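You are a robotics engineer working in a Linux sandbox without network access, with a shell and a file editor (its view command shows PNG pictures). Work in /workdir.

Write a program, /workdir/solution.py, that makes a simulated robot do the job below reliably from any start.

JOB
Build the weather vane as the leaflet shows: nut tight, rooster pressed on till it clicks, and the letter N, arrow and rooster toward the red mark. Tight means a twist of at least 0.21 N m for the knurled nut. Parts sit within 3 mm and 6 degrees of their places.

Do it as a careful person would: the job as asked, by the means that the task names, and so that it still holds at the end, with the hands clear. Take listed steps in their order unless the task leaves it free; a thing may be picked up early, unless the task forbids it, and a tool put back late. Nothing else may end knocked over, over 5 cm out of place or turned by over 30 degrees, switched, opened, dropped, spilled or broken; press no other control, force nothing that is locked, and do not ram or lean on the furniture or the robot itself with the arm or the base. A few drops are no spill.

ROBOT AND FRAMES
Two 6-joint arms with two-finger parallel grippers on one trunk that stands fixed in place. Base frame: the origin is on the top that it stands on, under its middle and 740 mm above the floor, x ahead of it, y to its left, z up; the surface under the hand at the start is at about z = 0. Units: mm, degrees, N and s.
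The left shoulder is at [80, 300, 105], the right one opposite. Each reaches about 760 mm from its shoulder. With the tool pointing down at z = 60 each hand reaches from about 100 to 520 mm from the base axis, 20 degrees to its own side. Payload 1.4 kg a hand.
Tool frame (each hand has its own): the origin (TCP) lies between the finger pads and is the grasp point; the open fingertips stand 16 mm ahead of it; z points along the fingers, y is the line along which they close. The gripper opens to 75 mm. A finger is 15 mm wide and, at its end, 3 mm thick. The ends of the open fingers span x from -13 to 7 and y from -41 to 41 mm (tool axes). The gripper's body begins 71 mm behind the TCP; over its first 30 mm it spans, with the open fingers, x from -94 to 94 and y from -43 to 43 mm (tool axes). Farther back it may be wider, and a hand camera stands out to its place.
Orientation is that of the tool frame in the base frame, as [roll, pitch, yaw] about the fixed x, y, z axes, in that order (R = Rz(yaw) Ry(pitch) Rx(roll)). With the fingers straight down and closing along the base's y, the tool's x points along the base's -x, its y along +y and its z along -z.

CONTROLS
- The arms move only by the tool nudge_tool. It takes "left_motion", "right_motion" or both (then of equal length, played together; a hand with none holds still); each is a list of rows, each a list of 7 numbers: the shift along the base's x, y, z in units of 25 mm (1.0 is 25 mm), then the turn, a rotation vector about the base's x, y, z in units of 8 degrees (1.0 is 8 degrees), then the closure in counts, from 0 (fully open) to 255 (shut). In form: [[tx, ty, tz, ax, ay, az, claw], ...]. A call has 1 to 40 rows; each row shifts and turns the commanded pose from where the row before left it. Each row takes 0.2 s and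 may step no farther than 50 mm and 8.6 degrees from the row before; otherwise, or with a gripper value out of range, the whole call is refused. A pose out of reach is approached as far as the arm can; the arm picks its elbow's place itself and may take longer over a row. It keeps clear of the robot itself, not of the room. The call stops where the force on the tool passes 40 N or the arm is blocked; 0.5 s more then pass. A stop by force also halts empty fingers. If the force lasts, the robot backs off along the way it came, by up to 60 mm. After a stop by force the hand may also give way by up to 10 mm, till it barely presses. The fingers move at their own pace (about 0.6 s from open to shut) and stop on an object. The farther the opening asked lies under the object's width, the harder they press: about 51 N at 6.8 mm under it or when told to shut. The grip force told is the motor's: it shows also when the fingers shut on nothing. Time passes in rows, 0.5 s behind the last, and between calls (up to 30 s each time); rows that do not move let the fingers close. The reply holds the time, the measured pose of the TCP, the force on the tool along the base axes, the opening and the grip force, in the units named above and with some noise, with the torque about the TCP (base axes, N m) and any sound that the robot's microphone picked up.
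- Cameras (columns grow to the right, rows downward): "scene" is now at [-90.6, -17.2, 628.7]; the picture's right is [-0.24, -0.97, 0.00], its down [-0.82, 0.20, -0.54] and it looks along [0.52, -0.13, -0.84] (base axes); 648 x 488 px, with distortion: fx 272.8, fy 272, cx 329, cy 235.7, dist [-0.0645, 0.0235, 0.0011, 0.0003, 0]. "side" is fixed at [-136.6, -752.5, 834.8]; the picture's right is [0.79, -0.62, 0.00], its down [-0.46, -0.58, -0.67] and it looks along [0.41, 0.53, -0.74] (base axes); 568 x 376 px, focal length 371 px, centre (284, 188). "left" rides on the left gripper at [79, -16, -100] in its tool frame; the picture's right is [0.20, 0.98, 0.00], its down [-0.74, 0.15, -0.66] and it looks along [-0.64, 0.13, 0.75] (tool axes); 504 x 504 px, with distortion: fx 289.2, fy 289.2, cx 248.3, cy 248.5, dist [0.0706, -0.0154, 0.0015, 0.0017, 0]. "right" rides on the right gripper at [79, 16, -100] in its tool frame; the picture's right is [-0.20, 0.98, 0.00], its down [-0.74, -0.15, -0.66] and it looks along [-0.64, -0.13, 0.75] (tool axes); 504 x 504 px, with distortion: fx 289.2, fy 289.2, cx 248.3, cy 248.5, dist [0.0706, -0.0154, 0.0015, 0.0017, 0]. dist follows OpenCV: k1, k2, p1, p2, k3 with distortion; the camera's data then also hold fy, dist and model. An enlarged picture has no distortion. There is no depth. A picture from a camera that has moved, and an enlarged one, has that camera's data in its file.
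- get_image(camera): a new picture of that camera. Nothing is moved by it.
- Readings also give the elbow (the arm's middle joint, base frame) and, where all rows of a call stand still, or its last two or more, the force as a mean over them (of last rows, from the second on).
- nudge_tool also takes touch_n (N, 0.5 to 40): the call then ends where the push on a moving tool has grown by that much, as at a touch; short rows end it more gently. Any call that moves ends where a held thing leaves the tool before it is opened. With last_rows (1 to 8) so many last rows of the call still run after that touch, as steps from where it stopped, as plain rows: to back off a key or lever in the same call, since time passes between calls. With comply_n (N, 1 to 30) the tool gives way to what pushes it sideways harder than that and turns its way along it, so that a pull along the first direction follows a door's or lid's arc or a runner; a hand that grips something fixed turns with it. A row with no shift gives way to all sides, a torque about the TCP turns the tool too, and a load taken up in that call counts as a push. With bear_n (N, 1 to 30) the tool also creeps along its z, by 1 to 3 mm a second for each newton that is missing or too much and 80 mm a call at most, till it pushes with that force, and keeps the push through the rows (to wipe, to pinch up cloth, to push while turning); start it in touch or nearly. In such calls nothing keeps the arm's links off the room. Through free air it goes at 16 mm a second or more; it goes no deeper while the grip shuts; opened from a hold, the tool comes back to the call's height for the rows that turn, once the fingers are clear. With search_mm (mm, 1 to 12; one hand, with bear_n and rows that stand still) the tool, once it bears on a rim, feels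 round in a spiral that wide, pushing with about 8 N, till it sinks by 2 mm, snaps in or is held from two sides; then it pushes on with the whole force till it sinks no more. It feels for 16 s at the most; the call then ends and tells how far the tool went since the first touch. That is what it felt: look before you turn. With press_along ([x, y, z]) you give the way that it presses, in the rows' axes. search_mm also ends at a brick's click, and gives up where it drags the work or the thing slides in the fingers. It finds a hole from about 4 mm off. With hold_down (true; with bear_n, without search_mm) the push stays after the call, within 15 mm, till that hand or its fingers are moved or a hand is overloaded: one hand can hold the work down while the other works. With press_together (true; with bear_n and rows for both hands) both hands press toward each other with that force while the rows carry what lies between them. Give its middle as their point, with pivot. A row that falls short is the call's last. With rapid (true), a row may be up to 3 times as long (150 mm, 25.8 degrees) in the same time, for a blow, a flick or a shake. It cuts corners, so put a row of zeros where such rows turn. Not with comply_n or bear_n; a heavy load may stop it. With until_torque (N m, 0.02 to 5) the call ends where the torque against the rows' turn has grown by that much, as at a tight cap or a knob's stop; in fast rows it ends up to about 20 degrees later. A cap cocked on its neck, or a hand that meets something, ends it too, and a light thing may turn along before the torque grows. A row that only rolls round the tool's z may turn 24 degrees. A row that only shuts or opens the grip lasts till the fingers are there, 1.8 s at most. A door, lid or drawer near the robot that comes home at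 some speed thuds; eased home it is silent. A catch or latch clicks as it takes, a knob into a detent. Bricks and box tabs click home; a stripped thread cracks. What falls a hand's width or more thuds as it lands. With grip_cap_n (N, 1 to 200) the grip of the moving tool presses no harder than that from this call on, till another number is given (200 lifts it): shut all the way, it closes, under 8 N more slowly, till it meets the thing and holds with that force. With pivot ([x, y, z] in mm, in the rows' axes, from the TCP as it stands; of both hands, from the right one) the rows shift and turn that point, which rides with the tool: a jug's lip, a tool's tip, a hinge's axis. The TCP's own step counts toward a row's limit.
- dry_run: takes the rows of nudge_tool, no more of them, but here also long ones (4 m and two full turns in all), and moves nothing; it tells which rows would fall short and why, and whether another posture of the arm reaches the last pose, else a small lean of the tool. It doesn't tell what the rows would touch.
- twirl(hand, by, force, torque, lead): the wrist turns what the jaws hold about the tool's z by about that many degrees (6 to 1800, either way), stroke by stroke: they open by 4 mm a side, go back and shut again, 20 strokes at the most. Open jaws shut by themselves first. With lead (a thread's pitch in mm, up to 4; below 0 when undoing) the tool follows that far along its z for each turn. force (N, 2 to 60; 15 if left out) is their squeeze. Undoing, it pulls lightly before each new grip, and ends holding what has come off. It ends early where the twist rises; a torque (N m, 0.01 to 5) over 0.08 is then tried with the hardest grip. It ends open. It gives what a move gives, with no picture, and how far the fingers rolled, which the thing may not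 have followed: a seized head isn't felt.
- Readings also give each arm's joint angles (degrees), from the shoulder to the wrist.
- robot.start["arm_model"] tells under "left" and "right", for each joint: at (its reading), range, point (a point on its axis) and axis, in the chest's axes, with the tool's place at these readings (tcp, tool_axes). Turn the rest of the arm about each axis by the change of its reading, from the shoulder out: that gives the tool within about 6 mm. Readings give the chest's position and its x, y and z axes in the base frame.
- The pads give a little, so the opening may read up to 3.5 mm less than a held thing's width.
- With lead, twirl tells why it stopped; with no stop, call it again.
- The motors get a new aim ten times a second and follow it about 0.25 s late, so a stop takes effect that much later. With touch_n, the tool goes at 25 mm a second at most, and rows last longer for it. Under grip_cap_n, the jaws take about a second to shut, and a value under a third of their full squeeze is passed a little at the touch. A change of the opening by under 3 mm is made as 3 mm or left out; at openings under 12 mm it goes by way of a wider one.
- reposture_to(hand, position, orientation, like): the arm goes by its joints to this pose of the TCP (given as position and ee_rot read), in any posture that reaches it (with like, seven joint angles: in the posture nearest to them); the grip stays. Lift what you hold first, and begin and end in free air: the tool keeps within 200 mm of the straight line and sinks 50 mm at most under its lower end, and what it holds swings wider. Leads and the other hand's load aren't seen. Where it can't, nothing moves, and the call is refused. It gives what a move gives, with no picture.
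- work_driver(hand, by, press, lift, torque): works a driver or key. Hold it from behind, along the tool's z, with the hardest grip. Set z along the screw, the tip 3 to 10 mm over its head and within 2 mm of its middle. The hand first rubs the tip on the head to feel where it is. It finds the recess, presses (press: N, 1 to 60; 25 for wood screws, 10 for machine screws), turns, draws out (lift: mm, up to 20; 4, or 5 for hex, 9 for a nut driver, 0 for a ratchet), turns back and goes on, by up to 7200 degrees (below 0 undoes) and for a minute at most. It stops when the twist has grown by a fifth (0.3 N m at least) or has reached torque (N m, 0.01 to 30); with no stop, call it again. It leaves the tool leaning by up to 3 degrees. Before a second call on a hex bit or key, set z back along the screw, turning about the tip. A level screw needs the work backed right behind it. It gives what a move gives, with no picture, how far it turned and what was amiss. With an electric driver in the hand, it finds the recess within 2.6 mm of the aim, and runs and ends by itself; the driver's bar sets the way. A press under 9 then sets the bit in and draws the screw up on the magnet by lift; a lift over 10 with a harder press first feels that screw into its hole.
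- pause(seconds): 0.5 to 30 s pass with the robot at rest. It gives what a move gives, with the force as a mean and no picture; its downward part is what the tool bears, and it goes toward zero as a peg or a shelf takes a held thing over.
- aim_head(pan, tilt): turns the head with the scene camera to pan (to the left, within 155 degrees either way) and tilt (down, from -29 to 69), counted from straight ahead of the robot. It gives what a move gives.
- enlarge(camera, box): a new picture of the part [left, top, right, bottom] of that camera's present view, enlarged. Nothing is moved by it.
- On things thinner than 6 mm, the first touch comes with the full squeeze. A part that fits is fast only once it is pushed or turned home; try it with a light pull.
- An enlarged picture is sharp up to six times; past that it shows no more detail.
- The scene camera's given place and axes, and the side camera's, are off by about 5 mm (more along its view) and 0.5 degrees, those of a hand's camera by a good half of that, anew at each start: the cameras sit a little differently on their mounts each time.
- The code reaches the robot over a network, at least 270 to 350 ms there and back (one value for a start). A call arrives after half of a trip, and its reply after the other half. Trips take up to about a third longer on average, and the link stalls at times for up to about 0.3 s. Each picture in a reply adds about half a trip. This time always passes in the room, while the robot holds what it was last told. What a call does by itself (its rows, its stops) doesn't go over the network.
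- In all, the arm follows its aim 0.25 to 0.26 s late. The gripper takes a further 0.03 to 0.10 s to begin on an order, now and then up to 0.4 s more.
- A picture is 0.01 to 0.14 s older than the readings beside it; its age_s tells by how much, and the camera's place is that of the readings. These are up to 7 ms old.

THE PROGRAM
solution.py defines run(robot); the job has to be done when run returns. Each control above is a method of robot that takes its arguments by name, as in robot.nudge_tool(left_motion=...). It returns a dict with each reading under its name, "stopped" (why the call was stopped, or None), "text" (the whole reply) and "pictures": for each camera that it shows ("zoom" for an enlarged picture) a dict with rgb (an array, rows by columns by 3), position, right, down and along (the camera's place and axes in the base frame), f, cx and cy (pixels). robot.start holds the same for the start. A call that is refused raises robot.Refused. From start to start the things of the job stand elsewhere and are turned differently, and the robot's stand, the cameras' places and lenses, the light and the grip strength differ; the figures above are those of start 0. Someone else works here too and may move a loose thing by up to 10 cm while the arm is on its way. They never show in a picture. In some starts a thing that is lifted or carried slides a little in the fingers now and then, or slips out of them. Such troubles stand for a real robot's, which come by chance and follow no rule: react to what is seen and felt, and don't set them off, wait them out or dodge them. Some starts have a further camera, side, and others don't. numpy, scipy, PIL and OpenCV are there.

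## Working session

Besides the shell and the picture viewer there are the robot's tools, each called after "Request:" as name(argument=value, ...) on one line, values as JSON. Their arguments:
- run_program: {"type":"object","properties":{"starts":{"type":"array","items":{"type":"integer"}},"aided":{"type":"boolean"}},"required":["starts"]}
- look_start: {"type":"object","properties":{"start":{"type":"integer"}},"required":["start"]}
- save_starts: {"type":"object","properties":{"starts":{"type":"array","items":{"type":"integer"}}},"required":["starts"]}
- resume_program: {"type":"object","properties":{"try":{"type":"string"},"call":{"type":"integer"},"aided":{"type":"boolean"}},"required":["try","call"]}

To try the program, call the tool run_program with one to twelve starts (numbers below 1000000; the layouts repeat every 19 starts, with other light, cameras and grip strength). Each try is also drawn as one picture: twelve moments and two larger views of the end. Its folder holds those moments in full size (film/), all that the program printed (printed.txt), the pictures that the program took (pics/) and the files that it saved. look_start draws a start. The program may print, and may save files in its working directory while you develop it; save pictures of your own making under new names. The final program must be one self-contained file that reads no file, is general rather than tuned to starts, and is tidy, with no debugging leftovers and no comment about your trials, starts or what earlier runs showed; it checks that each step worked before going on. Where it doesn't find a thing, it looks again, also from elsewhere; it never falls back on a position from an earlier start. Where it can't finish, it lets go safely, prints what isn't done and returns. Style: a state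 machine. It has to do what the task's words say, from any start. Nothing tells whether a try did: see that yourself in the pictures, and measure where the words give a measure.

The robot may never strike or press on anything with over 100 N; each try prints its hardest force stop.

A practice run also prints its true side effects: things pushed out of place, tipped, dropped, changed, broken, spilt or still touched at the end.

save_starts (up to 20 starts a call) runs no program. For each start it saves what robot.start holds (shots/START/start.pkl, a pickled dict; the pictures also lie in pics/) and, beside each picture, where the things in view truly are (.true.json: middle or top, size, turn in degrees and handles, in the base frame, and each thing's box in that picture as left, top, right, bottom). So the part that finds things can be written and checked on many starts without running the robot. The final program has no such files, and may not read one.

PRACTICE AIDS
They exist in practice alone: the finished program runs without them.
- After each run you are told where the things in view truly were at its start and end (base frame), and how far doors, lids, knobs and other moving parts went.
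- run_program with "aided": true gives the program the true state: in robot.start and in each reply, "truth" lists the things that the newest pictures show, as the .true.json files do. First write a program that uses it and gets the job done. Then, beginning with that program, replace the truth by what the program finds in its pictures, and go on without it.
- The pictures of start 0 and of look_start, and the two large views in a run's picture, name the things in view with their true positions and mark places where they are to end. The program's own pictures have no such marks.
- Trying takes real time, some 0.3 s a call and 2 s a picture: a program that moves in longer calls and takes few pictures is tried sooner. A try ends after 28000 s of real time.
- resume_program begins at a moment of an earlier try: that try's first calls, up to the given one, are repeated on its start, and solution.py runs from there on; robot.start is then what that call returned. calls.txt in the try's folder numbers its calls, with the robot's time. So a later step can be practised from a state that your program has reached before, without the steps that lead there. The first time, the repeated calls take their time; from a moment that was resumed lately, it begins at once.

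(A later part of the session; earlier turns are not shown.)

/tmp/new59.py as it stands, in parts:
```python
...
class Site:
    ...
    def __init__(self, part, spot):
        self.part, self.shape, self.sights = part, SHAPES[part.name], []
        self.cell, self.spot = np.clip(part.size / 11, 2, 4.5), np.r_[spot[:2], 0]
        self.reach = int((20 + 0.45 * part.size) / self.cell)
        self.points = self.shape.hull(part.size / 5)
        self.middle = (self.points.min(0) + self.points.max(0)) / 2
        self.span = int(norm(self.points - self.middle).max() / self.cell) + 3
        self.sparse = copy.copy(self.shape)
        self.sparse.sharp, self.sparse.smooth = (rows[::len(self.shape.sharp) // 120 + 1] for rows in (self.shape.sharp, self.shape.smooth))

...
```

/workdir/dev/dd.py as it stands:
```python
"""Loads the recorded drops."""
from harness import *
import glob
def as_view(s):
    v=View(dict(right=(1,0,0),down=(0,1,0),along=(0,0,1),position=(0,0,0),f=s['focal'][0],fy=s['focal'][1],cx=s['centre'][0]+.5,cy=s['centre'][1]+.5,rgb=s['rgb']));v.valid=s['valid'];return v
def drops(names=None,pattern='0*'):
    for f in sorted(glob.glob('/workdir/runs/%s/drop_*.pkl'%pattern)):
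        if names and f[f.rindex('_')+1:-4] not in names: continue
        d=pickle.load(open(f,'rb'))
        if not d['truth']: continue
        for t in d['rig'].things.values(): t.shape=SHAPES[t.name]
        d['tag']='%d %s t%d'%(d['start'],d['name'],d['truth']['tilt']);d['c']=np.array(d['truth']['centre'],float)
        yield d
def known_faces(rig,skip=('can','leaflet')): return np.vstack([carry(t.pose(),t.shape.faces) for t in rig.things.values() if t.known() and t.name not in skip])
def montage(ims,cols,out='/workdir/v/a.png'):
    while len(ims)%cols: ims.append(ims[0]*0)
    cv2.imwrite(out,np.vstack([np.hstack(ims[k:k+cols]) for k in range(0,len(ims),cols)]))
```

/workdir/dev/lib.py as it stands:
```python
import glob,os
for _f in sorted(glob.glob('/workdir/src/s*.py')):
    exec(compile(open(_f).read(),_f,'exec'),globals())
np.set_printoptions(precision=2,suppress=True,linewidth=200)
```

```bash
cd /workdir; cat src/s55_grips.py
```

```text
# ---------------------------------------------------------------- the leaflet's steps and how each part can be held

ANY_TURN = range(0, 360, 15)
QUARTERS = (0, 90, 180, 270)
MAST_TIP = 176
SIDEWAYS = (82, 90, 104, 118, 132, -48, -62, -76, -90, -104)  # tilts for parts that lie on their side
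STANDOFF = shift(z=-50)
HOVER = 12  # how far over its berth a part is brought
DETOUR, HAND_OVER = 2, 3  # the costs of setting a part down on its way, and of passing it from hand to hand


class Hold:
    """A grip on a part: the tool's pose in the part's frame, the part's width there, and how unwelcome the grip is.

    Only a firm hold will do for putting the part in its final place.
    """

    def __init__(self, name, tool, width, spare, cost, firm):
        self.name, self.tool, self.width, self.cost, self.firm = name, tool, width, cost, firm
        self.opening = min(width + spare, 75)

    def tightness(self):
        """The cost of how near the open hand comes to the part itself; it is infinite where they would touch."""
        points = as_balls(carry(inverse(self.tool), SHAPES[self.name].hull(4)), 0)
        hand, body = (gaps(balls, points).min() for balls in (hand_balls("right", self.opening), BODY_BALLS))
        return max(1 - body / 22, 0) ** 2 if hand > 1.5 and body > 7 else np.inf

    @functools.lru_cache(None)
    def shortfall(self, height):
        """How far above its seat, at this height on the mast, the hand has to stop before its palm meets the tip."""
        balls = place_balls(self.tool[:3, 3] + height * UP, self.tool[:3, :3], BODY_BALLS)
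        rises = np.arange(0, 200, 2)
        apart = SHAPES["mast"].solids[-1].distance(balls[:, :3] + rises[:, None, None] * UP) - balls[:, 3]
        return rises[np.argmax(apart.min(1) > 4)]


def holds(name, centres, yaws, tilts, aheads, width, spare=24, best=35, cost=0.0, firm=True, slant=0):
    """A family of holds; the first centre, the first depth and the best tilt are the most welcome."""
    return [Hold(name, pose(ry(slant), centre) @ tool_pose((0, 0, 0), yaw, tilt) @ shift(z=-ahead), width, spare,
                 cost + 0.1 * k + 0.15 * n + abs(abs(tilt) - best) / 80, firm)
            for k, centre in enumerate(centres) for yaw in yaws for tilt in tilts for n, ahead in enumerate(aheads)]


def heights(*zs, x=0.0):
    return [(x, 0, z) for z in zs]


def lying_flat(centre, width, thickness, cost=1.5, slant=0):
    """Families of holds by the very fingertips, which stay just clear of the table on which a flat part lies."""
    return [([centre], (90, 270), [tilt], [15 + (1.4 - thickness / 2 + 6 * np.cos(tilt * DEG)) / np.sin(abs(tilt) * DEG)],
             width, 16, 90, cost, True, slant) for tilt in (60, 70, *SIDEWAYS)]


def resting(shape, rot):
    """A shape's pose when it lies on the table like this, with its middle over the origin."""
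    points = shape.hull(2) @ rot.T
    return pose(rot, -np.r_[(points.min(0) + points.max(0))[:2] / 2, points[:, 2].min()])


class Part:
    """A step of the leaflet: the part goes to its seat on the host, which it first meets at the entry height above it.

    It looks the same at the given turns, and after a fall it lies tipped by one of the given angles. In its slot on the
    holder it has so much play that the fingers may meet it at one of the skews, and turn it as they shut.
    """

    def __init__(self, name, host, seat, entry, same, tipped, *families, skews=()):
        self.name, self.host, self.seat, self.entry, self.same, self.skews = name, host, seat, entry, same, skews
        self.holds = [hold for family in families for hold in holds(name, *family)]
        self.rests = [resting(SHAPES[name], rx(angle)) for angle in tipped]
        self.size = max(norm(carry(rest, SHAPES[name].hull())[:, :2]).max() for rest in self.rests)
        self.colour = int(SHAPES[name].sharp[0, 12])
        ends = [np.eye(4)] + [pose(rx(180), SHAPES[name].hull()[:, 2].max() * UP)] * SHAPES[name].round
        self.symmetries = np.array([end @ spin(turn) for end in ends for turn in same])


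def on_mast(name, height, same, tipped, *families):
    return Part(name, "mast", shift(z=height), MAST_TIP - height, same, tipped, *families)


def on_cross(name, bearing, turn, edges, same=(0,)):
    """A letter is held by its faces or by its edges, which lie at these two places along it."""
    return Part(name, "cross", spin(bearing) @ shift(85.2, 0, 18) @ spin(turn - bearing), 13, same, (90, -90),
                (heights(22, 16), (0, 180), range(-20, 72, 4), (4, 9), 6, 24, 30),
                (heights(17, x=np.mean(edges)), (90, 270), range(-20, 72, 4), (6, 10), np.ptp(edges), 15, 33, 0.3),
                *lying_flat((0, 0, 5), 29.8, 6.6))


TILTS = [*range(-30, 76, 4), *SIDEWAYS]
PARTS = {part.name: part for part in (
    Part("mast", "base", shift(z=55.5), 32, QUARTERS, [93.7],
         (heights(60, 45, 75, 90, 105), [0], range(24, 92, 4), (0, 10), 12, 28, 62), (heights(50), [0], SIDEWAYS[2:], [10], 12)),
    on_mast("sleeve", 5, ANY_TURN, (0, 90), (heights(16), [0], TILTS, [5], 28)),
    on_mast("large ball", 30, ANY_TURN, (0, 35, 55, 72, 90), (heights(25), [0], TILTS, [3], 56)),
    on_mast("cross", 80, QUARTERS, (0, 180), (heights(18), [0], TILTS, [11], 24.8),
            ([(45, 0, 4), (64, 0, 4)], (0, 180), (0, 20, 40, 140, 160, 180, 200), [11], 7.7, 24, 20, 1, False)),
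    on_cross("S", 180, 0, (-14.9, 15)), on_cross("N", 0, 0, (-15, 15)),
    on_cross("W", 90, 90, (-20.2, 20.2), (0, 180)), on_cross("E", 270, 90, (-13.2, 14.8)),
    on_mast("small ball", 104, ANY_TURN, (0, 48, 70, 90), (heights(16), [0], TILTS, [5], 40)),
    on_mast("nut", 142, ANY_TURN, (0, 90), (heights(9), [0], TILTS, [12], 30.7, 24, 30)),
    on_mast("arrow", 150, (0,), (0, 90, -90), (heights(39), (90, 270), TILTS, [9], 21.8, 24, 40),
            (heights(22), (0, 180), TILTS, [6], 21.7, 24, 30, 0.3),
            ([(55, 0, 24), (-48, 0, 24)], (0, 180), range(-30, 50, 10), [6], 7.6, 24, 20, 1, False)),
    Part("rooster", "arrow", shift(z=46), 12, (0,), (90, -90),
         (heights(40, 33, 47, 27), (0, 180), range(22, 80, 2), (4, 9, 14), 8, 24, 50),
         ([(23, 0, 70), (-27, 0, 72)], (0, 180), range(-20, 70, 10), [8], 8, 24, 30, 1, False),
         *lying_flat((22.1, 0, 64), 19.5, 7.9, 5, 12), skews=(-8, -4, 4, 8)))}


# ---------------------------------------------------------------- choosing arm, hold and way

class Berth:
    """Where a part can be put: a seat on a host (None is the table), met at the entry height, with its turns' costs.

    A part that is not to stand upright there has a rest. At a berth that is aloft, the other hand takes it over.
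    """

    def __init__(self, host, seat, entry, turns, final=False, rest=np.eye(4), aloft=False):
        self.host, self.seat, self.entry, self.turns = host, seat, entry, turns
        self.final, self.rest, self.aloft = final, rest, aloft

    def pose(self):
        return self.host.pose() @ self.seat if self.host else self.seat

    def place(self, turn=0):
        """The pose of a part that has been put here."""
        return self.pose() @ spin(turn) @ self.rest

    def threaded(self):
        return self.host is not None and self.host.name == "mast"

    def mouth(self):
        """The height over the seat at which the host ends."""
        return self.entry if self.threaded() else 0

    def shortfall(self, hold):
        return hold.shortfall(self.seat[2, 3]) if self.threaded() else 0

    def deep_enough(self, hold):
        """The height over the seat from which a part that is let go finds the rest of its way."""
        return self.shortfall(hold) + 8 if self.threaded() else 0.5 * self.entry

    def receive(self, thing, turn):
        """The thing has been put here; a turn that makes no difference to it is left out."""
        seat = self.seat if self.host and turn in PARTS[thing.name].same else self.seat @ spin(turn)
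        thing.put(self.host, seat @ self.rest, (0.5, 0.5, 0.7, 1.2, 1.2, 2.5) if self.host else ON_TABLE, self.entry)


class End:
    """One end of a carry for one arm: for each hold, the ways (lists of tool poses) by which that end can be served."""

    def __init__(self, arm, space, holds, turns, ways, costs, spare=None, least=3.5):
        self.space, self.holds, self.turns, self.spare, self.least, self.known = space, holds, list(turns), spare, least, {}
        self.joints, room = backward(arm.hand, ways), arm.room(ways).min(-1)
        twisted = np.square(self.joints[..., 4:] / 100).sum(-1).max(-1)
        self.costs = np.where(room > least, costs + 2 * np.maximum(1 - room / 18, 0) ** 2 + 0.5 * twisted, np.inf)
        self.bounds = self.costs.min(1)

    def best(self, k):
        """The least cost for a hold, now with clearance, and the turn that has it."""
        if k not in self.known:
            hold, best = self.holds[k], (np.inf, None)
            for n in np.argsort(self.costs[k]):
                if self.costs[k, n] < best[0] - 0.05 and self.costs[k, n] + hold.tightness < best[0] - 0.05:
                    gap = hold.opening if self.spare is None else min(hold.width + self.spare, 75)
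                    clear = self.space.clearance(self.joints[k, n], gap, 4).min()
                    cost = self.costs[k, n] + hold.tightness + 2 * max(1 - clear / 20, 0) ** 2
                    if clear > self.least and cost < best[0]:
                        best = cost, self.turns[n]
            self.known[k] = best
        return self.known[k]

    def varied(self):
        """The best holds as (cost, hold, turn), without those that are much like a better one."""
        kept = []
        for cost, k in sorted((self.best(k)[0] + hold.cost, k) for k, hold in enumerate(self.holds)):
            if cost < np.inf and all(norm(difference(self.holds[k].tool, other.tool)) > 14 for _, other, _ in kept):
                kept.append((cost, self.holds[k], self.best(k)[1]))
        return kept


def approach(grips):
    return [grips @ STANDOFF, grips @ shift(z=-22), grips]


def pick_end(arm, space, part, where, entry, costs):
    """The turns of this end are sides: a frame in which the part looks the same, and a skew."""
    sides = list(itertools.product(part.symmetries, (0, *part.skews) if entry > 0 else [0]))
    frames = np.array([where @ symmetry @ spin(skew) for symmetry, skew in sides])
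    grips = frames @ np.array([hold.tool for hold in part.holds])[:, None]
    ways = np.stack([*approach(grips), shift(z=entry + 10) @ grips], 2)
    return End(arm, space, part.holds, sides, ways, np.add(costs, [abs(skew) / 6 for _, skew in sides]))


def place_end(arm, space, holds, berth, least=3.5):
    goals = about(berth.pose(), berth.turns, berth.rest @ np.array([hold.tool for hold in holds])[:, None])
    shortfalls = np.array([[berth.shortfall(hold)] for hold in holds])
    low, high = goals.copy(), shift(z=berth.entry + 10) @ goals
    low[..., 2, 3] += shortfalls
    ways = np.stack([high, (low + high) / 2, low, low @ shift(z=-35)], 2)
    unfit = np.array([[np.inf if berth.final and not hold.firm else 0] for hold in holds])
    return End(arm, space, holds, berth.turns, ways, shortfalls / 25 + unfit + list(berth.turns.values()), 12, least)


class Leg:
    """One carry: which arm takes the part, with which hold, from which side, to which berth and at which turn there."""

    def __init__(self, cost=np.inf, arm=None, hold=None, side=None, berth=None, turn=0):
        self.cost, self.arm, self.hold, self.side, self.berth, self.turn = cost, arm, hold, side, berth, turn


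def price(leg):
    return leg.cost


def best_leg(picks, places, berth, limit=np.inf):
    """The cheapest carry between two ends, each given for both arms; its cost is infinite if none is under the limit."""
    best = Leg()
    options = [(pick.bounds[k] + places[arm].bounds[k] + hold.cost, arm.hand, k, arm, hold)
               for arm, pick in picks.items() for k, hold in enumerate(pick.holds)]
    for bound, _, k, arm, hold in sorted(options):
        if bound >= min(best.cost, limit):
            break
        first, side = picks[arm].best(k)
        if first + places[arm].bounds[k] + hold.cost < min(best.cost, limit):
            second, turn = places[arm].best(k)
            if first + second + hold.cost < min(best.cost, limit):
                best = Leg(first + second + hold.cost, arm, hold, side, berth, turn)
    return best


def table_places(rig, thing, rest):
    """Clear places for a part with this rest on the table, the best first."""
    solids, points = rig.solids(thing) + STAND, carry(rest, thing.shape.hull(15))
    same = PARTS[thing.name].same if lean(rest) < 1 else (0,)
    found = []
    for spot, turn in itertools.product(grid(range(220, 580, 50), range(-500, 501, 50), 0), range(0, 360 // len(same), 30)):
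        seat = pose(rz(turn), spot)
        if (clear := min(solid.distance(carry(seat, points)).min() for solid in solids)) > 25:
            cost = norm(spot - rig.things["base"].pose()[:3, 3] / 2 - (150, 0, 0)) / 8 - min(clear, 70)
            found.append((cost, Berth(None, seat, 0, dict.fromkeys(same, 0), rest=rest)))
    return [berth for _, berth in sorted(found, key=lambda entry: entry[0])[:80]]


def resting_places(rig, part, fallen=False):
    """Berths at which a part can be set down, to be taken up in another way; one that has fallen may also be laid down."""
    thing, holder = rig.things[part.name], rig.things["holder"]
    if part.name in LETTER_OUTLINES:
        yield from (Berth(holder, SLOTS["mast"] @ spin(turn), 13, {0: 0}) for turn in ANY_TURN)
    elif part.name in SLOTS:
        yield from (Berth(holder, SLOTS[part.name], part.entry, {turn: 0}) for turn in (0, 180))
    else:
        yield from table_places(rig, thing, np.eye(4))
    for rest in part.rests if fallen else ():
        if abs(lean(rest) - 90) < 5:
            yield from table_places(rig, thing, rest)


@functools.lru_cache
def meeting_poses(hand):
    """Poses at which a hand may hold a part out to the other hand."""
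    options = grid((190, 260, 330, 400), (-110, -40, 30), (150, 220, 290), (20, 50, 80, 110), (15, 40, 65), (0, -45, 45, -90, 90))
    return np.array([tool_pose((x, y * SIDE[hand], z), yaw * SIDE[hand], tilt) @ spin(roll) for x, y, z, yaw, tilt, roll in options])


def meeting(giver, taker, given, taken, solids):
    """The cost and the part's pose of the best place where the two hands can hold it like this at the same time."""
    tools = meeting_poses(giver.hand)
    places = tools @ inverse(given.tool)
    grips = np.stack(approach(places @ taken.tool), 1)
    room = np.minimum(giver.room(tools), taker.room(grips).min(1))
    costs = np.where(room > 8, 2 * np.maximum(1 - room / 35, 0) ** 2 + 0.3 * (1 - places[:, 2, 2]), np.inf)
    load = as_balls(carry(inverse(given.tool), SHAPES[given.name].hull(10)), 3)
    space = Space(giver.hand, given.opening, solids, load=load, floor=LOW_THINGS)
    for k in np.argsort(costs)[:min(np.isfinite(costs).sum(), 120)]:
        joints = backward(giver.hand, np.array(approach(tools[k])))
        if space.clearance(joints).min() > 25:
            other = Space(taker.hand, taken.opening, solids, joints[2:], other_gap=given.width)
            if other.clearance(backward(taker.hand, grips[k])).min() > 9:
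                return costs[k], places[k]
    return np.inf, None


def hands_apart(given, taken):
    """The distance between two hands that hold the same part, the second one with its fingers open."""
    first, second = (place_balls(hold.tool[:3, 3], hold.tool[:3, :3], hand_balls("right", gap))
                     for hold, gap in ((given, given.width), (taken, taken.opening)))
    return gaps(first, second).min()


def best_hand_over(rig, picks, places, solids, limit):
    """The cheapest carry to a place in the air from which the other hand brings the part to the second end."""
    best = Leg()
    for giver, pick in picks.items():
        taker = rig.other(giver)
        pairs = [(first + second + HAND_OVER, given, side, taken) for (first, given, side), (second, taken, _)
                 in itertools.product(pick.varied(), places[taker].varied()) if hands_apart(given, taken) > 13]
        for cost, given, side, taken in sorted(pairs, key=lambda pair: pair[0])[:40]:
            more, where = meeting(giver, taker, given, taken, solids) if cost + 0.5 < limit else (np.inf, None)
            if cost + more < limit:
                berth = Berth(None, shift(*where[:3, 3] - HOVER * UP), 0, {0: 0}, rest=pose(where[:3, :3]), aloft=True)
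                best, limit = Leg(cost + more, giver, given, side, berth), cost + more
    return best


class Way:
    """Plans how a part gets from where it is to a berth; holds like those of the shunned legs are avoided."""

    def __init__(self, rig, part, shunned):
        self.rig, self.part, self.shunned, thing = rig, part, shunned, rig.things[part.name]
        self.fallen = isinstance(thing.parent, Arm) or lean(thing.pose()) > 20
        if isinstance(giver := thing.parent, Arm):
            taker = rig.other(giver)
            beside = Space(taker.hand, 75, self.solids(), [giver.true_joints()], other_gap=giver.gap)
            self.source = self.picks(thing.pose(), -10, {taker: beside})
        else:
            self.source = self.picks(thing.pose(), thing.entry, self.spaces())

    def solids(self):
        return self.rig.solids(self.rig.things[self.part.name])

    def spaces(self):
        return {arm: Space(arm.hand, 75, self.solids()) for arm in self.rig.arms.values()}

    def picks(self, where, entry, spaces):
        def dislike(arm, hold):
            return 2 * sum(leg.arm is arm and norm(difference(leg.hold.tool, hold.tool)) < 14 for leg in self.shunned)

        return {arm: pick_end(arm, space, self.part, where, entry, [[dislike(arm, hold)] for hold in self.part.holds])
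                for arm, space in spaces.items()}

    def places(self, berth):
        return {arm: place_end(arm, space, self.part.holds, berth) for arm, space in self.spaces().items()}

    def first_leg(self, goal, limit=np.inf):
        """A carry straight to the goal or, where that is much easier, to a rest or the other hand; it costs the whole way."""
        target = self.places(goal)
        best, least = best_leg(self.source, target, goal, limit), min(end.bounds.min() for end in target.values())
        if least == np.inf:
            return best
        for berth in resting_places(self.rig, self.part, self.fallen):
            if (spare := min(best.cost - 0.1, limit) - DETOUR) < least + 0.5:
                break
            if (first := best_leg(self.source, self.places(berth), berth, spare - least)).arm:
                onward = self.picks(berth.place(), berth.entry, self.spaces())
                first.cost += DETOUR + best_leg(onward, target, goal, spare - first.cost).cost
                best = min(best, first, key=price)
        if min(best.cost, limit) > least + HAND_OVER + 1.5:
            best = min(best, best_hand_over(self.rig, self.source, target, self.solids(), min(best.cost, limit)), key=price)
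        return best

    def next_leg(self, goal):
        """The first leg to the goal; failing that, a part that has fallen is stood up somewhere."""
        places = itertools.islice(resting_places(self.rig, self.part), 8 if self.fallen else 0)
        for berth in itertools.chain([goal], places):
            if (leg := self.first_leg(berth)).arm:
                return leg
        return None


def plan_placing(rig, leg, berths):
    """The leg once more, for the hold as it has turned out, to the first of the berths that is in reach."""
    arm, hold = leg.arm, copy.copy(leg.hold)
    hold.tool = inverse(arm.load.relative())
    space = Space(arm.hand, 75, rig.solids(arm.load))
    for berth in berths:
        cost, turn = place_end(arm, space, [hold], berth, -1).best(0)
        if turn is not None:
            return Leg(cost, arm, hold, None, berth, turn)
    raise Trouble(f"the {arm.load.name} cannot be put anywhere")
```

```bash
cd /workdir; cat src/s60_skills.py src/s50_rig.py
```

```text
# ---------------------------------------------------------------- picking and placing

SLID = np.array([2.5, 0.5, 2.5, 1.5, 4, 1.5])  # how far a thing may slide between the fingers, in the tool's axes
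NUDGED = np.array([4, 4, 0.5, 1, 1, 4])
ASKEW = np.array([1, 1, 4, 3, 3, 5])
SWUNG = np.array([0, 0, 0, 0, 0, 12])
LOOSE = {"arrow": SWUNG, "holder": NUDGED}
WEIGHTS = {"mast": 2.3}  # N


def borne(rig, host):
    return [thing for thing in rig.things.values() if thing.parent is host]


def around(rig, host, thing, doubt):
    """The doubts with which to look at a thing and, before it, at its host, at what bears that and at what else that bears."""
    others = host.bearers()[-2:] + borne(rig, host) if isinstance(host, Thing) else []
    return {**{other: LOOSE.get(other.name) for other in others if other is not thing}, thing: doubt}


def reach_for(rig, thing, leg):
    """Brings the open fingers round a part, looking on the way, since it may have been moved."""
    arm, camera, (symmetry, skew) = leg.arm, rig.cameras[leg.arm.hand], leg.side
    tool, opening = spin(skew) @ leg.hold.tool, leg.hold.opening + 1.5 * abs(skew)
    thing.pass_to(thing.parent, symmetry)
    planned, in_hand = thing.pose(), isinstance(thing.parent, Arm)
    doubt = SLID if in_hand else NUDGED + TIPPY.get(thing.name, 0)

    def look_again():
        if thing not in look(rig, camera, around(rig, thing.parent, thing, doubt), thing.points(), 20):
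            thing.lost = not in_hand
            raise Trouble(f"the {thing.name} is not where it was")
        if norm(thing.pose()[:3, 3] - planned[:3, 3]) > 15:
            raise Trouble(f"the {thing.name} has moved")

    rig.travel(arm, planned @ tool @ STANDOFF, opening, stop_short=True)
    if not rig.in_view(camera, thing):
        for _ in views_of(rig, arm, thing.points(), (0, 25, 220)):
            look_again()
        rig.travel(arm, thing.pose() @ tool @ STANDOFF, opening)
    for stages in ((50, 24), (0,)):
        if rig.in_view(camera, thing):
            look_again()
        rig.glide(arm, *[thing.pose() @ tool @ shift(z=-back) for back in stages], mm=12)
    rig.settle(arm, thing.pose() @ tool, 1.4)


def take(rig, thing, leg):
    """Shuts the fingers, which centre and square the part, and lifts it free or has the other hand let go of it."""
    arm, hold = leg.arm, leg.hold
    rig.grip(arm, 0, grip_cap_n=200)
    if abs(arm.gap - hold.width + 1.2) > 3.3:
        rig.grip(arm, hold.opening)
        raise Trouble(f"the fingers missed the {thing.name}")
    parent, anchor = thing.parent, thing.relative()
    if isinstance(parent, Thing):
        rig.unsettle(parent)
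    thing.pass_to(arm, spin(leg.side[1]))
    arm.load, arm.grasp = thing, arm.gap
    squared = 0 if thing.shape.sphere else 1
    rig.belief.loosen(thing.name, (0.7, 3, 0.7, 1 + 2 * squared, 1.5, 1 + 2 * squared), thing.anchor[:3, :3].T)
    rig.belief.learn(lambda: thing.relative() @ hold.tool, np.eye(4), np.diag([0, 2, 0, 2 * squared, 0, 2 * squared]))
    if isinstance(parent, Arm):
        withdraw(rig, parent, 16, 50)
    elif not draw_up(rig, arm, thing.entry + 16, WEIGHTS.get(thing.name, 0.5)):
        arm.load = None
        thing.put(parent, anchor, ON_TABLE / 4, thing.entry)
        rig.grip(arm, hold.opening)
        raise Trouble(f"the {thing.name} is stuck")


def withdraw(rig, arm, spare=13, back=35):
    """Opens the fingers a little and takes them straight back."""
    arm.load = None
    rig.grip(arm, arm.gap + spare)
    rig.glide(arm, arm.pose() @ shift(z=-back), mm=10)


def draw_up(rig, arm, height, weight):
    """Lifts the held part straight up; the joints' aims lead for its weight, since a sagging wrist wedges it in its slot."""
    start, point = arm.read, arm.load.relative()[:3, 3]
    joints = backward(arm.hand, np.array([shift(z=rise) @ start for rise in np.r_[0, np.arange(0, height, 3), height]]))
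    for pull in (weight, weight + 2.5):
        way = [forward(arm.hand, q - give(arm.hand, q, point) * pull) for q in joints]
        rig.play(arm, way[:2] + eased(way[1:], 8, 3))
        if norm(arm.read[:3, 3] - start[:3, 3] - height * UP) < 7.5 + 2 * (pull - weight):
            return True
        rig.play(arm, eased([way[-1], way[0], start], 8, 3))
    return False


def look_at_load(rig, arm):
    """Finds how the part lies in the fingers, where it may have slid."""
    return any(look(rig, rig.cameras[arm.hand], {arm.load: SLID * wide}, margin=12 * wide) for wide in (1, 3))


def goal_of(leg, rise, aside=(0, 0)):
    """The tool's pose when the held part is this far above its seat."""
    return leg.berth.pose() @ spin(leg.turn) @ shift(*aside, rise) @ leg.berth.rest @ inverse(leg.arm.load.relative())


def offset(leg):
    """Where the held part is, counted from its seat."""
    return carry(inverse(leg.berth.pose() @ spin(leg.turn)), leg.arm.load.pose()[:3, 3]) - leg.berth.rest[:3, 3]


def watch(rig, leg):
    """Sends the other hand to where its camera sees the berth across this hand's line of sight; returns the cameras."""
    arm, berth = leg.arm, leg.berth
    points = carry(berth.pose(), circle(12, berth.mouth()) + np.arange(-2, 6)[:, None] * UP * 3)
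    along = bearing_of(points.mean(0) - rig.cameras[arm.hand].pose()[:3, 3])
    options = grid(range(-180, 180, 15), (20, 32, 44, 55, 65), (170, 220, 280, 350, 430))
    costs = 2.5 * np.cos((options[:, 0] - along) * DEG) ** 2 + np.abs(options[:, 1] - 48) / 40 + options[:, 2] / 200
    low = goal_of(leg, berth.shortfall(leg.hold))
    camera = go_to_see(rig, rig.other(arm), points, options, costs, backward(arm.hand, np.array([low, low @ STANDOFF])))
    return [camera or head_on(rig, points.mean(0)), rig.cameras[arm.hand]]


def head_on(rig, point):
    rig.note(rig.robot.aim_head(pan=float(bearing_of(point - rig.cameras["scene"].pose()[:3, 3])), tilt=45))
    return rig.cameras["scene"]


def inspect(rig, leg, cameras):
    """Looks at the held part together with what it goes on; the mast, where it is hidden, shows by what sits on it."""
    thing, host = leg.arm.load, leg.berth.host
    points = carry(thing.pose(), np.vstack([circle(15, -35), circle(15, 40)]))
    seen, marks = set(), {host, *borne(rig, host)} if leg.berth.threaded() else {host}
    for wide in (1, 3):
        for camera in cameras if wide == 1 else cameras + [head_on(rig, points.mean(0))]:
            seen.update(look(rig, camera, around(rig, host, thing, SLID * wide), points, 20 * wide))
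        if thing in seen and seen & marks:
            return
    raise Trouble(f"the {host.name if thing in seen else thing.name} is not to be seen")


def near_side(leg):
    """An offset toward the wrist: the chamfer on that side steers the soft arm, whereas the one beyond would lock it."""
    wrist = links(leg.arm.hand, leg.arm.true_joints())[2][0]
    return 2.0 * unit(carry(inverse(leg.berth.pose() @ spin(leg.turn)), wrist) - leg.berth.entry * UP)[:2]


def line_up(rig, leg, cameras, rise, aside):
    """Brings the held part down to this height over its seat, step by step, until it is seen to be in line."""
    arm = leg.arm
    for _ in range(6):
        inspect(rig, leg, cameras)
        at, off = offset(leg), difference(goal_of(leg, rise, aside), arm.pose())
        if norm(at[:2] - aside) < 1.2 and abs(at[2] - rise) < 2.5 and norm(off[3:]) < 1.5:
            break
        rig.settle(arm, goal_of(leg, rise + 3 * (norm(at[:2] - aside) > 3), aside), tries=3)


def lower(rig, leg, aside=np.zeros(2)):
    """Takes the part down as far as the hand can go, or until it touches; the offset ends once it is in."""
    rises = np.linspace(offset(leg)[2], leg.berth.shortfall(leg.hold) - 2, 9)[1:]
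    shares = np.clip((rises - leg.berth.entry + 12) / 6, 0, 1)
    rig.push(leg.arm, *[goal_of(leg, rise, aside * share) for rise, share in zip(rises, shares)], mm=5, touch_n=15)
    if leg.berth.host:
        rig.unsettle(leg.berth.host)


def lift_clear(rig, arm, berth, above=HOVER):
    """Lifts the held part straight up if it is in or on the berth."""
    at = arm.load.pose()[:3, 3] - berth.place()[:3, 3]
    if norm(at[:2]) < 25 and at[2] < berth.entry + above - 2:
        rig.glide(arm, *[shift(z=rise) @ arm.pose() for rise in np.linspace(0, berth.entry + above - at[2], 5)], mm=8)


def let_go(rig, leg):
    rig.relax(leg.arm)
    leg.berth.receive(leg.arm.load, leg.turn)
    withdraw(rig, leg.arm)


def confirm(rig, thing, cameras):
    """Whether a part is seen where it has been put: by these cameras, or else from other places."""
    def others():
        yield head_on(rig, thing.pose()[:3, 3])
        for arm in rig.arms.values():
            park(rig, rig.other(arm))
            yield from views_of(rig, arm, thing.points(), (-40, 35, 200), (40, 35, 200))

    doubt = ASKEW + LOOSE.get(thing.name, 0) if thing.parent else NUDGED + TIPPY.get(thing.name, 0)
    doubts = around(rig, thing.parent, thing, doubt)
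    return any(thing in look(rig, camera, doubts, thing.points(), 20, 0.6) for camera in itertools.chain(cameras, others()))


# ---------------------------------------------------------------- moving and looking

PLAY = {"base": 0, "holder": (0.8, 0.8, 0, 0, 0, 0.4), "mast": (0.25, 0.25, 0.1, 0.6, 0.6, 1),
        "cross": (0.3, 0.3, 0.2, 0.8, 0.8, 1.5), "arrow": (0.3, 0.3, 0.2, 0.8, 0.8, 2)}
LOW_THINGS = 40  # travel stays above whatever may lie unseen on the table


def claw_for(gap):
    return int(np.clip(round(255 * (1 - gap / 75)), 0, 255))


def eased(poses, mm, degrees):
    """Poses along a densely given path, one to a row, beginning and ending slowly."""
    steps = np.array([difference(b, a) for a, b in zip(poses, poses[1:])])
    along = np.r_[0, np.cumsum(np.maximum(norm(steps[:, :3]) / mm, norm(steps[:, 3:]) / degrees) + 1e-9)]
    count = 1
    while (speeds := np.minimum(np.minimum(np.arange(count) + 1, count - np.arange(count)) / 3, 1)).sum() < along[-1]:
        count += 1
    places = np.interp(np.cumsum(speeds) / speeds.sum() * along[-1], along, np.arange(len(poses)))
    return [moved(poses[k], steps[k] * (place - k)) for place, k in zip(places, np.minimum(places.astype(int), len(steps) - 1))]


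class Rig:
    """The robot together with all that is believed about it and about the things around it."""

    def __init__(self, robot):
        self.robot, self.belief, self.clicked = robot, Belief(), False
        self.things = {name: Thing(self.belief, name) for name in SHAPES}
        self.arms = {hand: Arm(self.belief, hand, robot.start) for hand in HANDS}
        self.cameras = {name: Camera(self.belief, name, robot.start["pictures"][name], self.arms.get(name))
                        for name in ("scene", *HANDS)}
        self.fence = Fence()
        for arm in self.arms.values():
            self.fence.admit(SHOULDER[arm.hand])
            self.fence.admit(arm.read[:3, 3])

    def other(self, arm):
        return self.arms[HANDS[arm.hand == "right"]]

    def note(self, reply):
        for arm in self.arms.values():
            arm.update(reply)
        self.clicked |= "snap" in reply["text"]
        return reply

    # Moves. Poses are true poses of the tool unless they are called readings.

    def play(self, arm, readings, **options):
        """Leads the arm's aim through these readings, one to a row; the reply of the last call is returned."""
        steps = [difference(b, a) for a, b in zip([arm.aim] + readings, readings)]
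        rows = [[float(value) for value in (*step[:3] / 25, *step[3:] / 8, arm.claw)] for step in steps]
        for first in range(0, len(rows), 40):
            reply = self.note(self.robot.nudge_tool(**{arm.hand + "_motion": rows[first:first + 40]}, **options))
            stopped = reply["stopped"] or "out of reach" in reply["text"] and "at the end of its reach"
            arm.aim = arm.read if stopped else readings[:first + 40][-1]
            if arm.load and not arm.holding():
                raise Trouble(f"the {arm.load.name} slipped out of the fingers")
            if stopped and (options or not reply["stopped"] and norm(difference(readings[-1], arm.read)) < 8):
                break
            if stopped:
                raise Trouble(f"the {arm.hand} arm stopped: {stopped}")
        return reply

    def push(self, arm, *poses, mm=15, degrees=5, **options):
        """Moves the aim straight from pose to pose, whether or not the soft arm can follow."""
        return self.play(arm, eased([arm.aim] + [arm.reading_for(where) for where in poses], mm, degrees), **options)

    def glide(self, arm, *poses, **options):
        """Moves a tool that is in free air straight from pose to pose, making up for what it trails its aim."""
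        arm.aim = arm.read
        return self.push(arm, *poses, **options)

    def relax(self, arm):
        """Takes back what the aim has been pushed beyond the tool."""
        self.play(arm, eased([arm.aim, arm.read], 8, 3))

    def settle(self, arm, where, mm=1.0, tries=4):
        """Corrects for sag and friction until the tool rests at the pose."""
        wound = np.zeros(6)
        for _ in range(tries):
            off = difference(arm.reading_for(where), arm.read)
            if norm(off[:3]) < mm and norm(off[3:]) < 0.7 * mm:
                break
            self.glide(arm, where)
            wound += difference(arm.aim, arm.read)
            if norm(wound[:3]) > 10:
                arm.aim = moved(arm.read, wound)
                raise Trouble(f"something is in the way of the {arm.hand} hand")

    def solids(self, *without):
        return [solid for thing in self.things.values() if thing not in without for solid in thing.solids()] + [self.fence]

    def space(self, arm, gap=None, postures=()):
        """The room for this arm's travel, with what it holds; the other arm is going to take the postures."""
        load = as_balls(carry(arm.load.relative(), arm.load.shape.hull(10)), 3) if arm.load else np.zeros((0, 4))
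        return Space(arm.hand, round(arm.gap if gap is None else gap), self.solids(arm.load),
                     [self.other(arm).true_joints(), *postures], load, LOW_THINGS)

    def travel(self, arm, where, gap=None, stop_short=False):
        """Takes the tool clear of everything to a pose, or only to the start of the last, straight stretch.

        The fingers take the new gap only after the hand has backed out into the open.
        """
        space, speed = self.space(arm, gap), (30, 6) if arm.load else (42, 8)
        out, before = self.space(arm).way_out(arm.pose(), space), space.way_out(where, space)
        ends = backward(arm.hand, np.array([out, before]))
        way = space.route(*ends, 22) or space.route(*ends, 12)
        if way is None:
            raise Trouble(f"there is no clear way for the {arm.hand} arm")
        if norm(difference(out, arm.pose())) > 3:
            self.glide(arm, out, mm=20)
        corners, readings = [arm.joints] + [arm.joints_for(forward(arm.hand, joints)) for joints in way], []
        for a, b in zip(corners, corners[1:]):
            readings += eased([forward(arm.hand, joints) for joints in np.linspace(a, b, int(np.abs(b - a).max() / 3) + 2)], *speed)
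        if not stop_short:
            readings += eased([readings[-1], arm.reading_for(where)], 20, 5)
        arm.aim, arm.claw = arm.read, arm.claw if gap is None else claw_for(gap)
        self.play(arm, readings)

    def grip(self, arm, gap, **options):
        arm.claw = claw_for(gap)
        return self.play(arm, [arm.aim], **options)

    # Looks.

    def picture(self, camera, points=None, margin=10):
        """A new picture, enlarged around the points if there are any."""
        if points is None:
            view = View(self.robot.get_image(camera=camera.name)["pictures"][camera.name])
        else:
            view = View(self.robot.enlarge(camera=camera.name, box=camera.box(points, margin))["pictures"]["zoom"])
        if camera.arm:
            camera.arm.set_read(view.given @ inverse(camera.mount))
        else:
            camera.mount = view.given
        for arm in self.arms.values():
            if arm is camera.arm or arm.load:
                arm.refresh()
        return view

    def faces(self, without=None):
        """All that can hide a thing from a camera."""
        return np.vstack([arm.faces() for arm in self.arms.values() if arm is not without]
                         + [carry(thing.pose(), thing.shape.faces) for thing in self.things.values()
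                            if thing is not without and thing.known() and thing.name not in ("can", "leaflet")])

    def in_view(self, camera, thing):
        """Whether a good part of a thing should show in a camera's picture."""
        eye, pixels = inverse(camera.pose()), camera.pixels(thing.points())
        inside = ((pixels > 10) & (pixels < camera.size - 10)).all(1)
        return (inside & ~hidden(carry(eye, thing.points()), carry(eye, self.faces(thing)))).mean() > 0.4

    def match(self, camera, view, thing, doubt=0):
        """Lays a thing on a picture, allowing that it has moved by the doubt (mm and degrees, in its parent's axes)."""
        expected, covariance = self.belief.expect(lambda: inverse(camera.pose()) @ thing.pose())
        covariance += model_noise(expected)
        eye = inverse(camera.pose())
        root = np.kron(np.eye(2), (eye @ thing.parent.pose() if thing.parent else eye)[:3, :3]) * doubt
        match = Match(view, thing.shape, expected, covariance + root @ root.T, carry(eye, self.faces(thing)))
        match.surprise = match.distance(covariance)
        return match

    def observe(self, camera, view, thing, doubt=None, least=0.55):
        """Learns a thing's pose from a picture, where it is expected or else within the doubt; tells whether it was seen."""
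        match, moved_by = self.match(camera, view, thing), None
        if doubt is not None and match.count and (match.found < 0.8 or match.surprise > 4):
            wider = self.match(camera, view, thing, doubt)
            gain = wider.found * min(wider.count / match.count / 0.85, 1) - match.found
            if gain > (-0.01 if match.surprise > 4 else max(0.08, 16 / match.count)):
                match, moved_by = wider, doubt
        if match.found < least or match.count < 25:
            return False
        if moved_by is not None:
            self.belief.loosen(thing.name, moved_by, thing.anchor[:3, :3].T)
        elif match.surprise > 3.5:
            self.belief.loosen((camera.name, "drift" if camera.arm else "mount"), Arm.DRIFT)
            self.unsettle(thing)
        self.belief.learn(lambda: inverse(camera.pose()) @ thing.pose(), match.pose, match.information, match.pull,
                          model_noise(match.pose))
        return True

    def unsettle(self, thing):
        """A thing has been touched: it, and all that bears it, may have shifted within its play."""
        for bearer in thing.bearers():
            self.belief.loosen(bearer.name, PLAY.get(bearer.name, (0.3, 0.3, 0.2, 0.7, 0.7, 1)))

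    def calibrate_camera(self, arm):
        """Finds how a hand's camera sits on its mount from the fingers in its picture."""
        camera, fingers = self.cameras[arm.hand], finger_shape(arm.gap)
        view = self.picture(camera, carry(arm.pose(), fingers.hull()), 12)
        match = Match(view, fingers, *self.belief.expect(lambda: inverse(camera.seat())), np.zeros((0, 3, 3)))
        if match.found > 0.5:
            self.belief.learn(lambda: inverse(camera.seat()), match.pose, match.information, match.pull,
                              np.diag(np.square([0.2, 0.6, 0.8, 0.5, 0.5, 0.3])))
        return match.found > 0.5
```

```bash
cd /workdir; nproc; free -m; sed -i 's/self.points = self.shape.hull(part.size \/ 5)/self.points = self.shape.hull(3)/' /tmp/new59.py; cp /tmp/new59.py dev/new59.py; cd dev; timeout 560 python3 d2.py b mast rooster arrow sleeve nut smallball largeball cross 2>&1 | tail -50
```

```text
2
               total        used        free      shared  buff/cache   available
Mem:            3984         372        3346          13         519        3612
Swap:              0           0           0
57 arrow t0        k7 ev 708 found 0.83 | other - | tilt 0 mid err [ 5.  1. -1.] low -1 | 1 6 1 s
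57 mast t99        k1 ev 487 found 0.83 | other 483 0.83 | tilt 99 mid err [6. 4. 0.] low 1 | 0 4 1 s
57 nut t0          k6 ev 230 found 0.88 | other 225 0.87 | tilt 179 mid err [5. 0. 2.] low 2 | 0 5 1 s
57 sleeve t90      k0 ev 310 found 0.92 | other 309 0.92 | tilt 90 mid err [ 4.  1. -0.] low -0 | 0 6 1 s
62 nut t0          k7 ev 243 found 0.90 | other 238 0.89 | tilt 179 mid err [-11.   0.   1.] low 1 | 0 5 1 s
62 rooster t48     k0 ev 353 found 0.71 | other -376 0.22 | tilt 48 mid err [-2. -2.  0.] low 7 | 0 3 1 s
62 small ball t0   k0 ev 326 found 0.95 | other 325 0.94 | tilt 1 mid err [-19.  -9.   2.] low 2 | 0 11 1 s
65 arrow t90       k1 ev 593 found 0.80 | other 362 0.68 | tilt 90 mid err [-2. -4. -1.] low -0 | 0 6 1 s
65 nut t180        k7 ev 220 found 0.87 | other 210 0.85 | tilt 1 mid err [-5. -4.  1.] low 1 | 0 5 1 s
65 sleeve t90      k6 ev 313 found 0.93 | other 310 0.92 | tilt 90 mid err [-5. -6.  1.] low 1 | 0 6 1 s
70 cross t0        k7 ev 464 found 0.81 | other 463 0.81 | tilt 0 mid err [ 2. -0. -1.] low -1 | 0 4 1 s
70 nut t0          k5 ev 231 found 0.88 | other 227 0.88 | tilt 180 mid err [8. 4. 3.] low 3 | 0 5 1 s
70 rooster t65     k3 ev 366 found 0.74 | other -291 0.29 | tilt 65 mid err [-4.  7.  0.] low 7 | 0 3 1 s
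70 small ball t72  k4 ev 310 found 0.90 | other 307 0.90 | tilt 106 mid err [ 3. -0. -2.] low -1 | 0 11 1 s
73 arrow t2        k5 ev 726 found 0.83 | other - | tilt 2 mid err [-5.  1. -1.] low -1 | 0 6 1 s
73 mast t94        k2 ev 437 found 0.77 | other 434 0.77 | tilt 93 mid err [-5.  4. -1.] low -1 | 0 4 1 s
73 nut t90         k3 ev 221 found 0.89 | other 221 0.89 | tilt 90 mid err [-4. -0.  0.] low 1 | 0 5 1 s
73 rooster t88     k0 ev 490 found 0.82 | other - | tilt 88 mid err [-8.  2. -0.] low -0 | 0 3 1 s
73 sleeve t0       k5 ev 338 found 0.96 | other 336 0.96 | tilt 180 mid err [-2. -1.  0.] low 0 | 0 6 1 s
```

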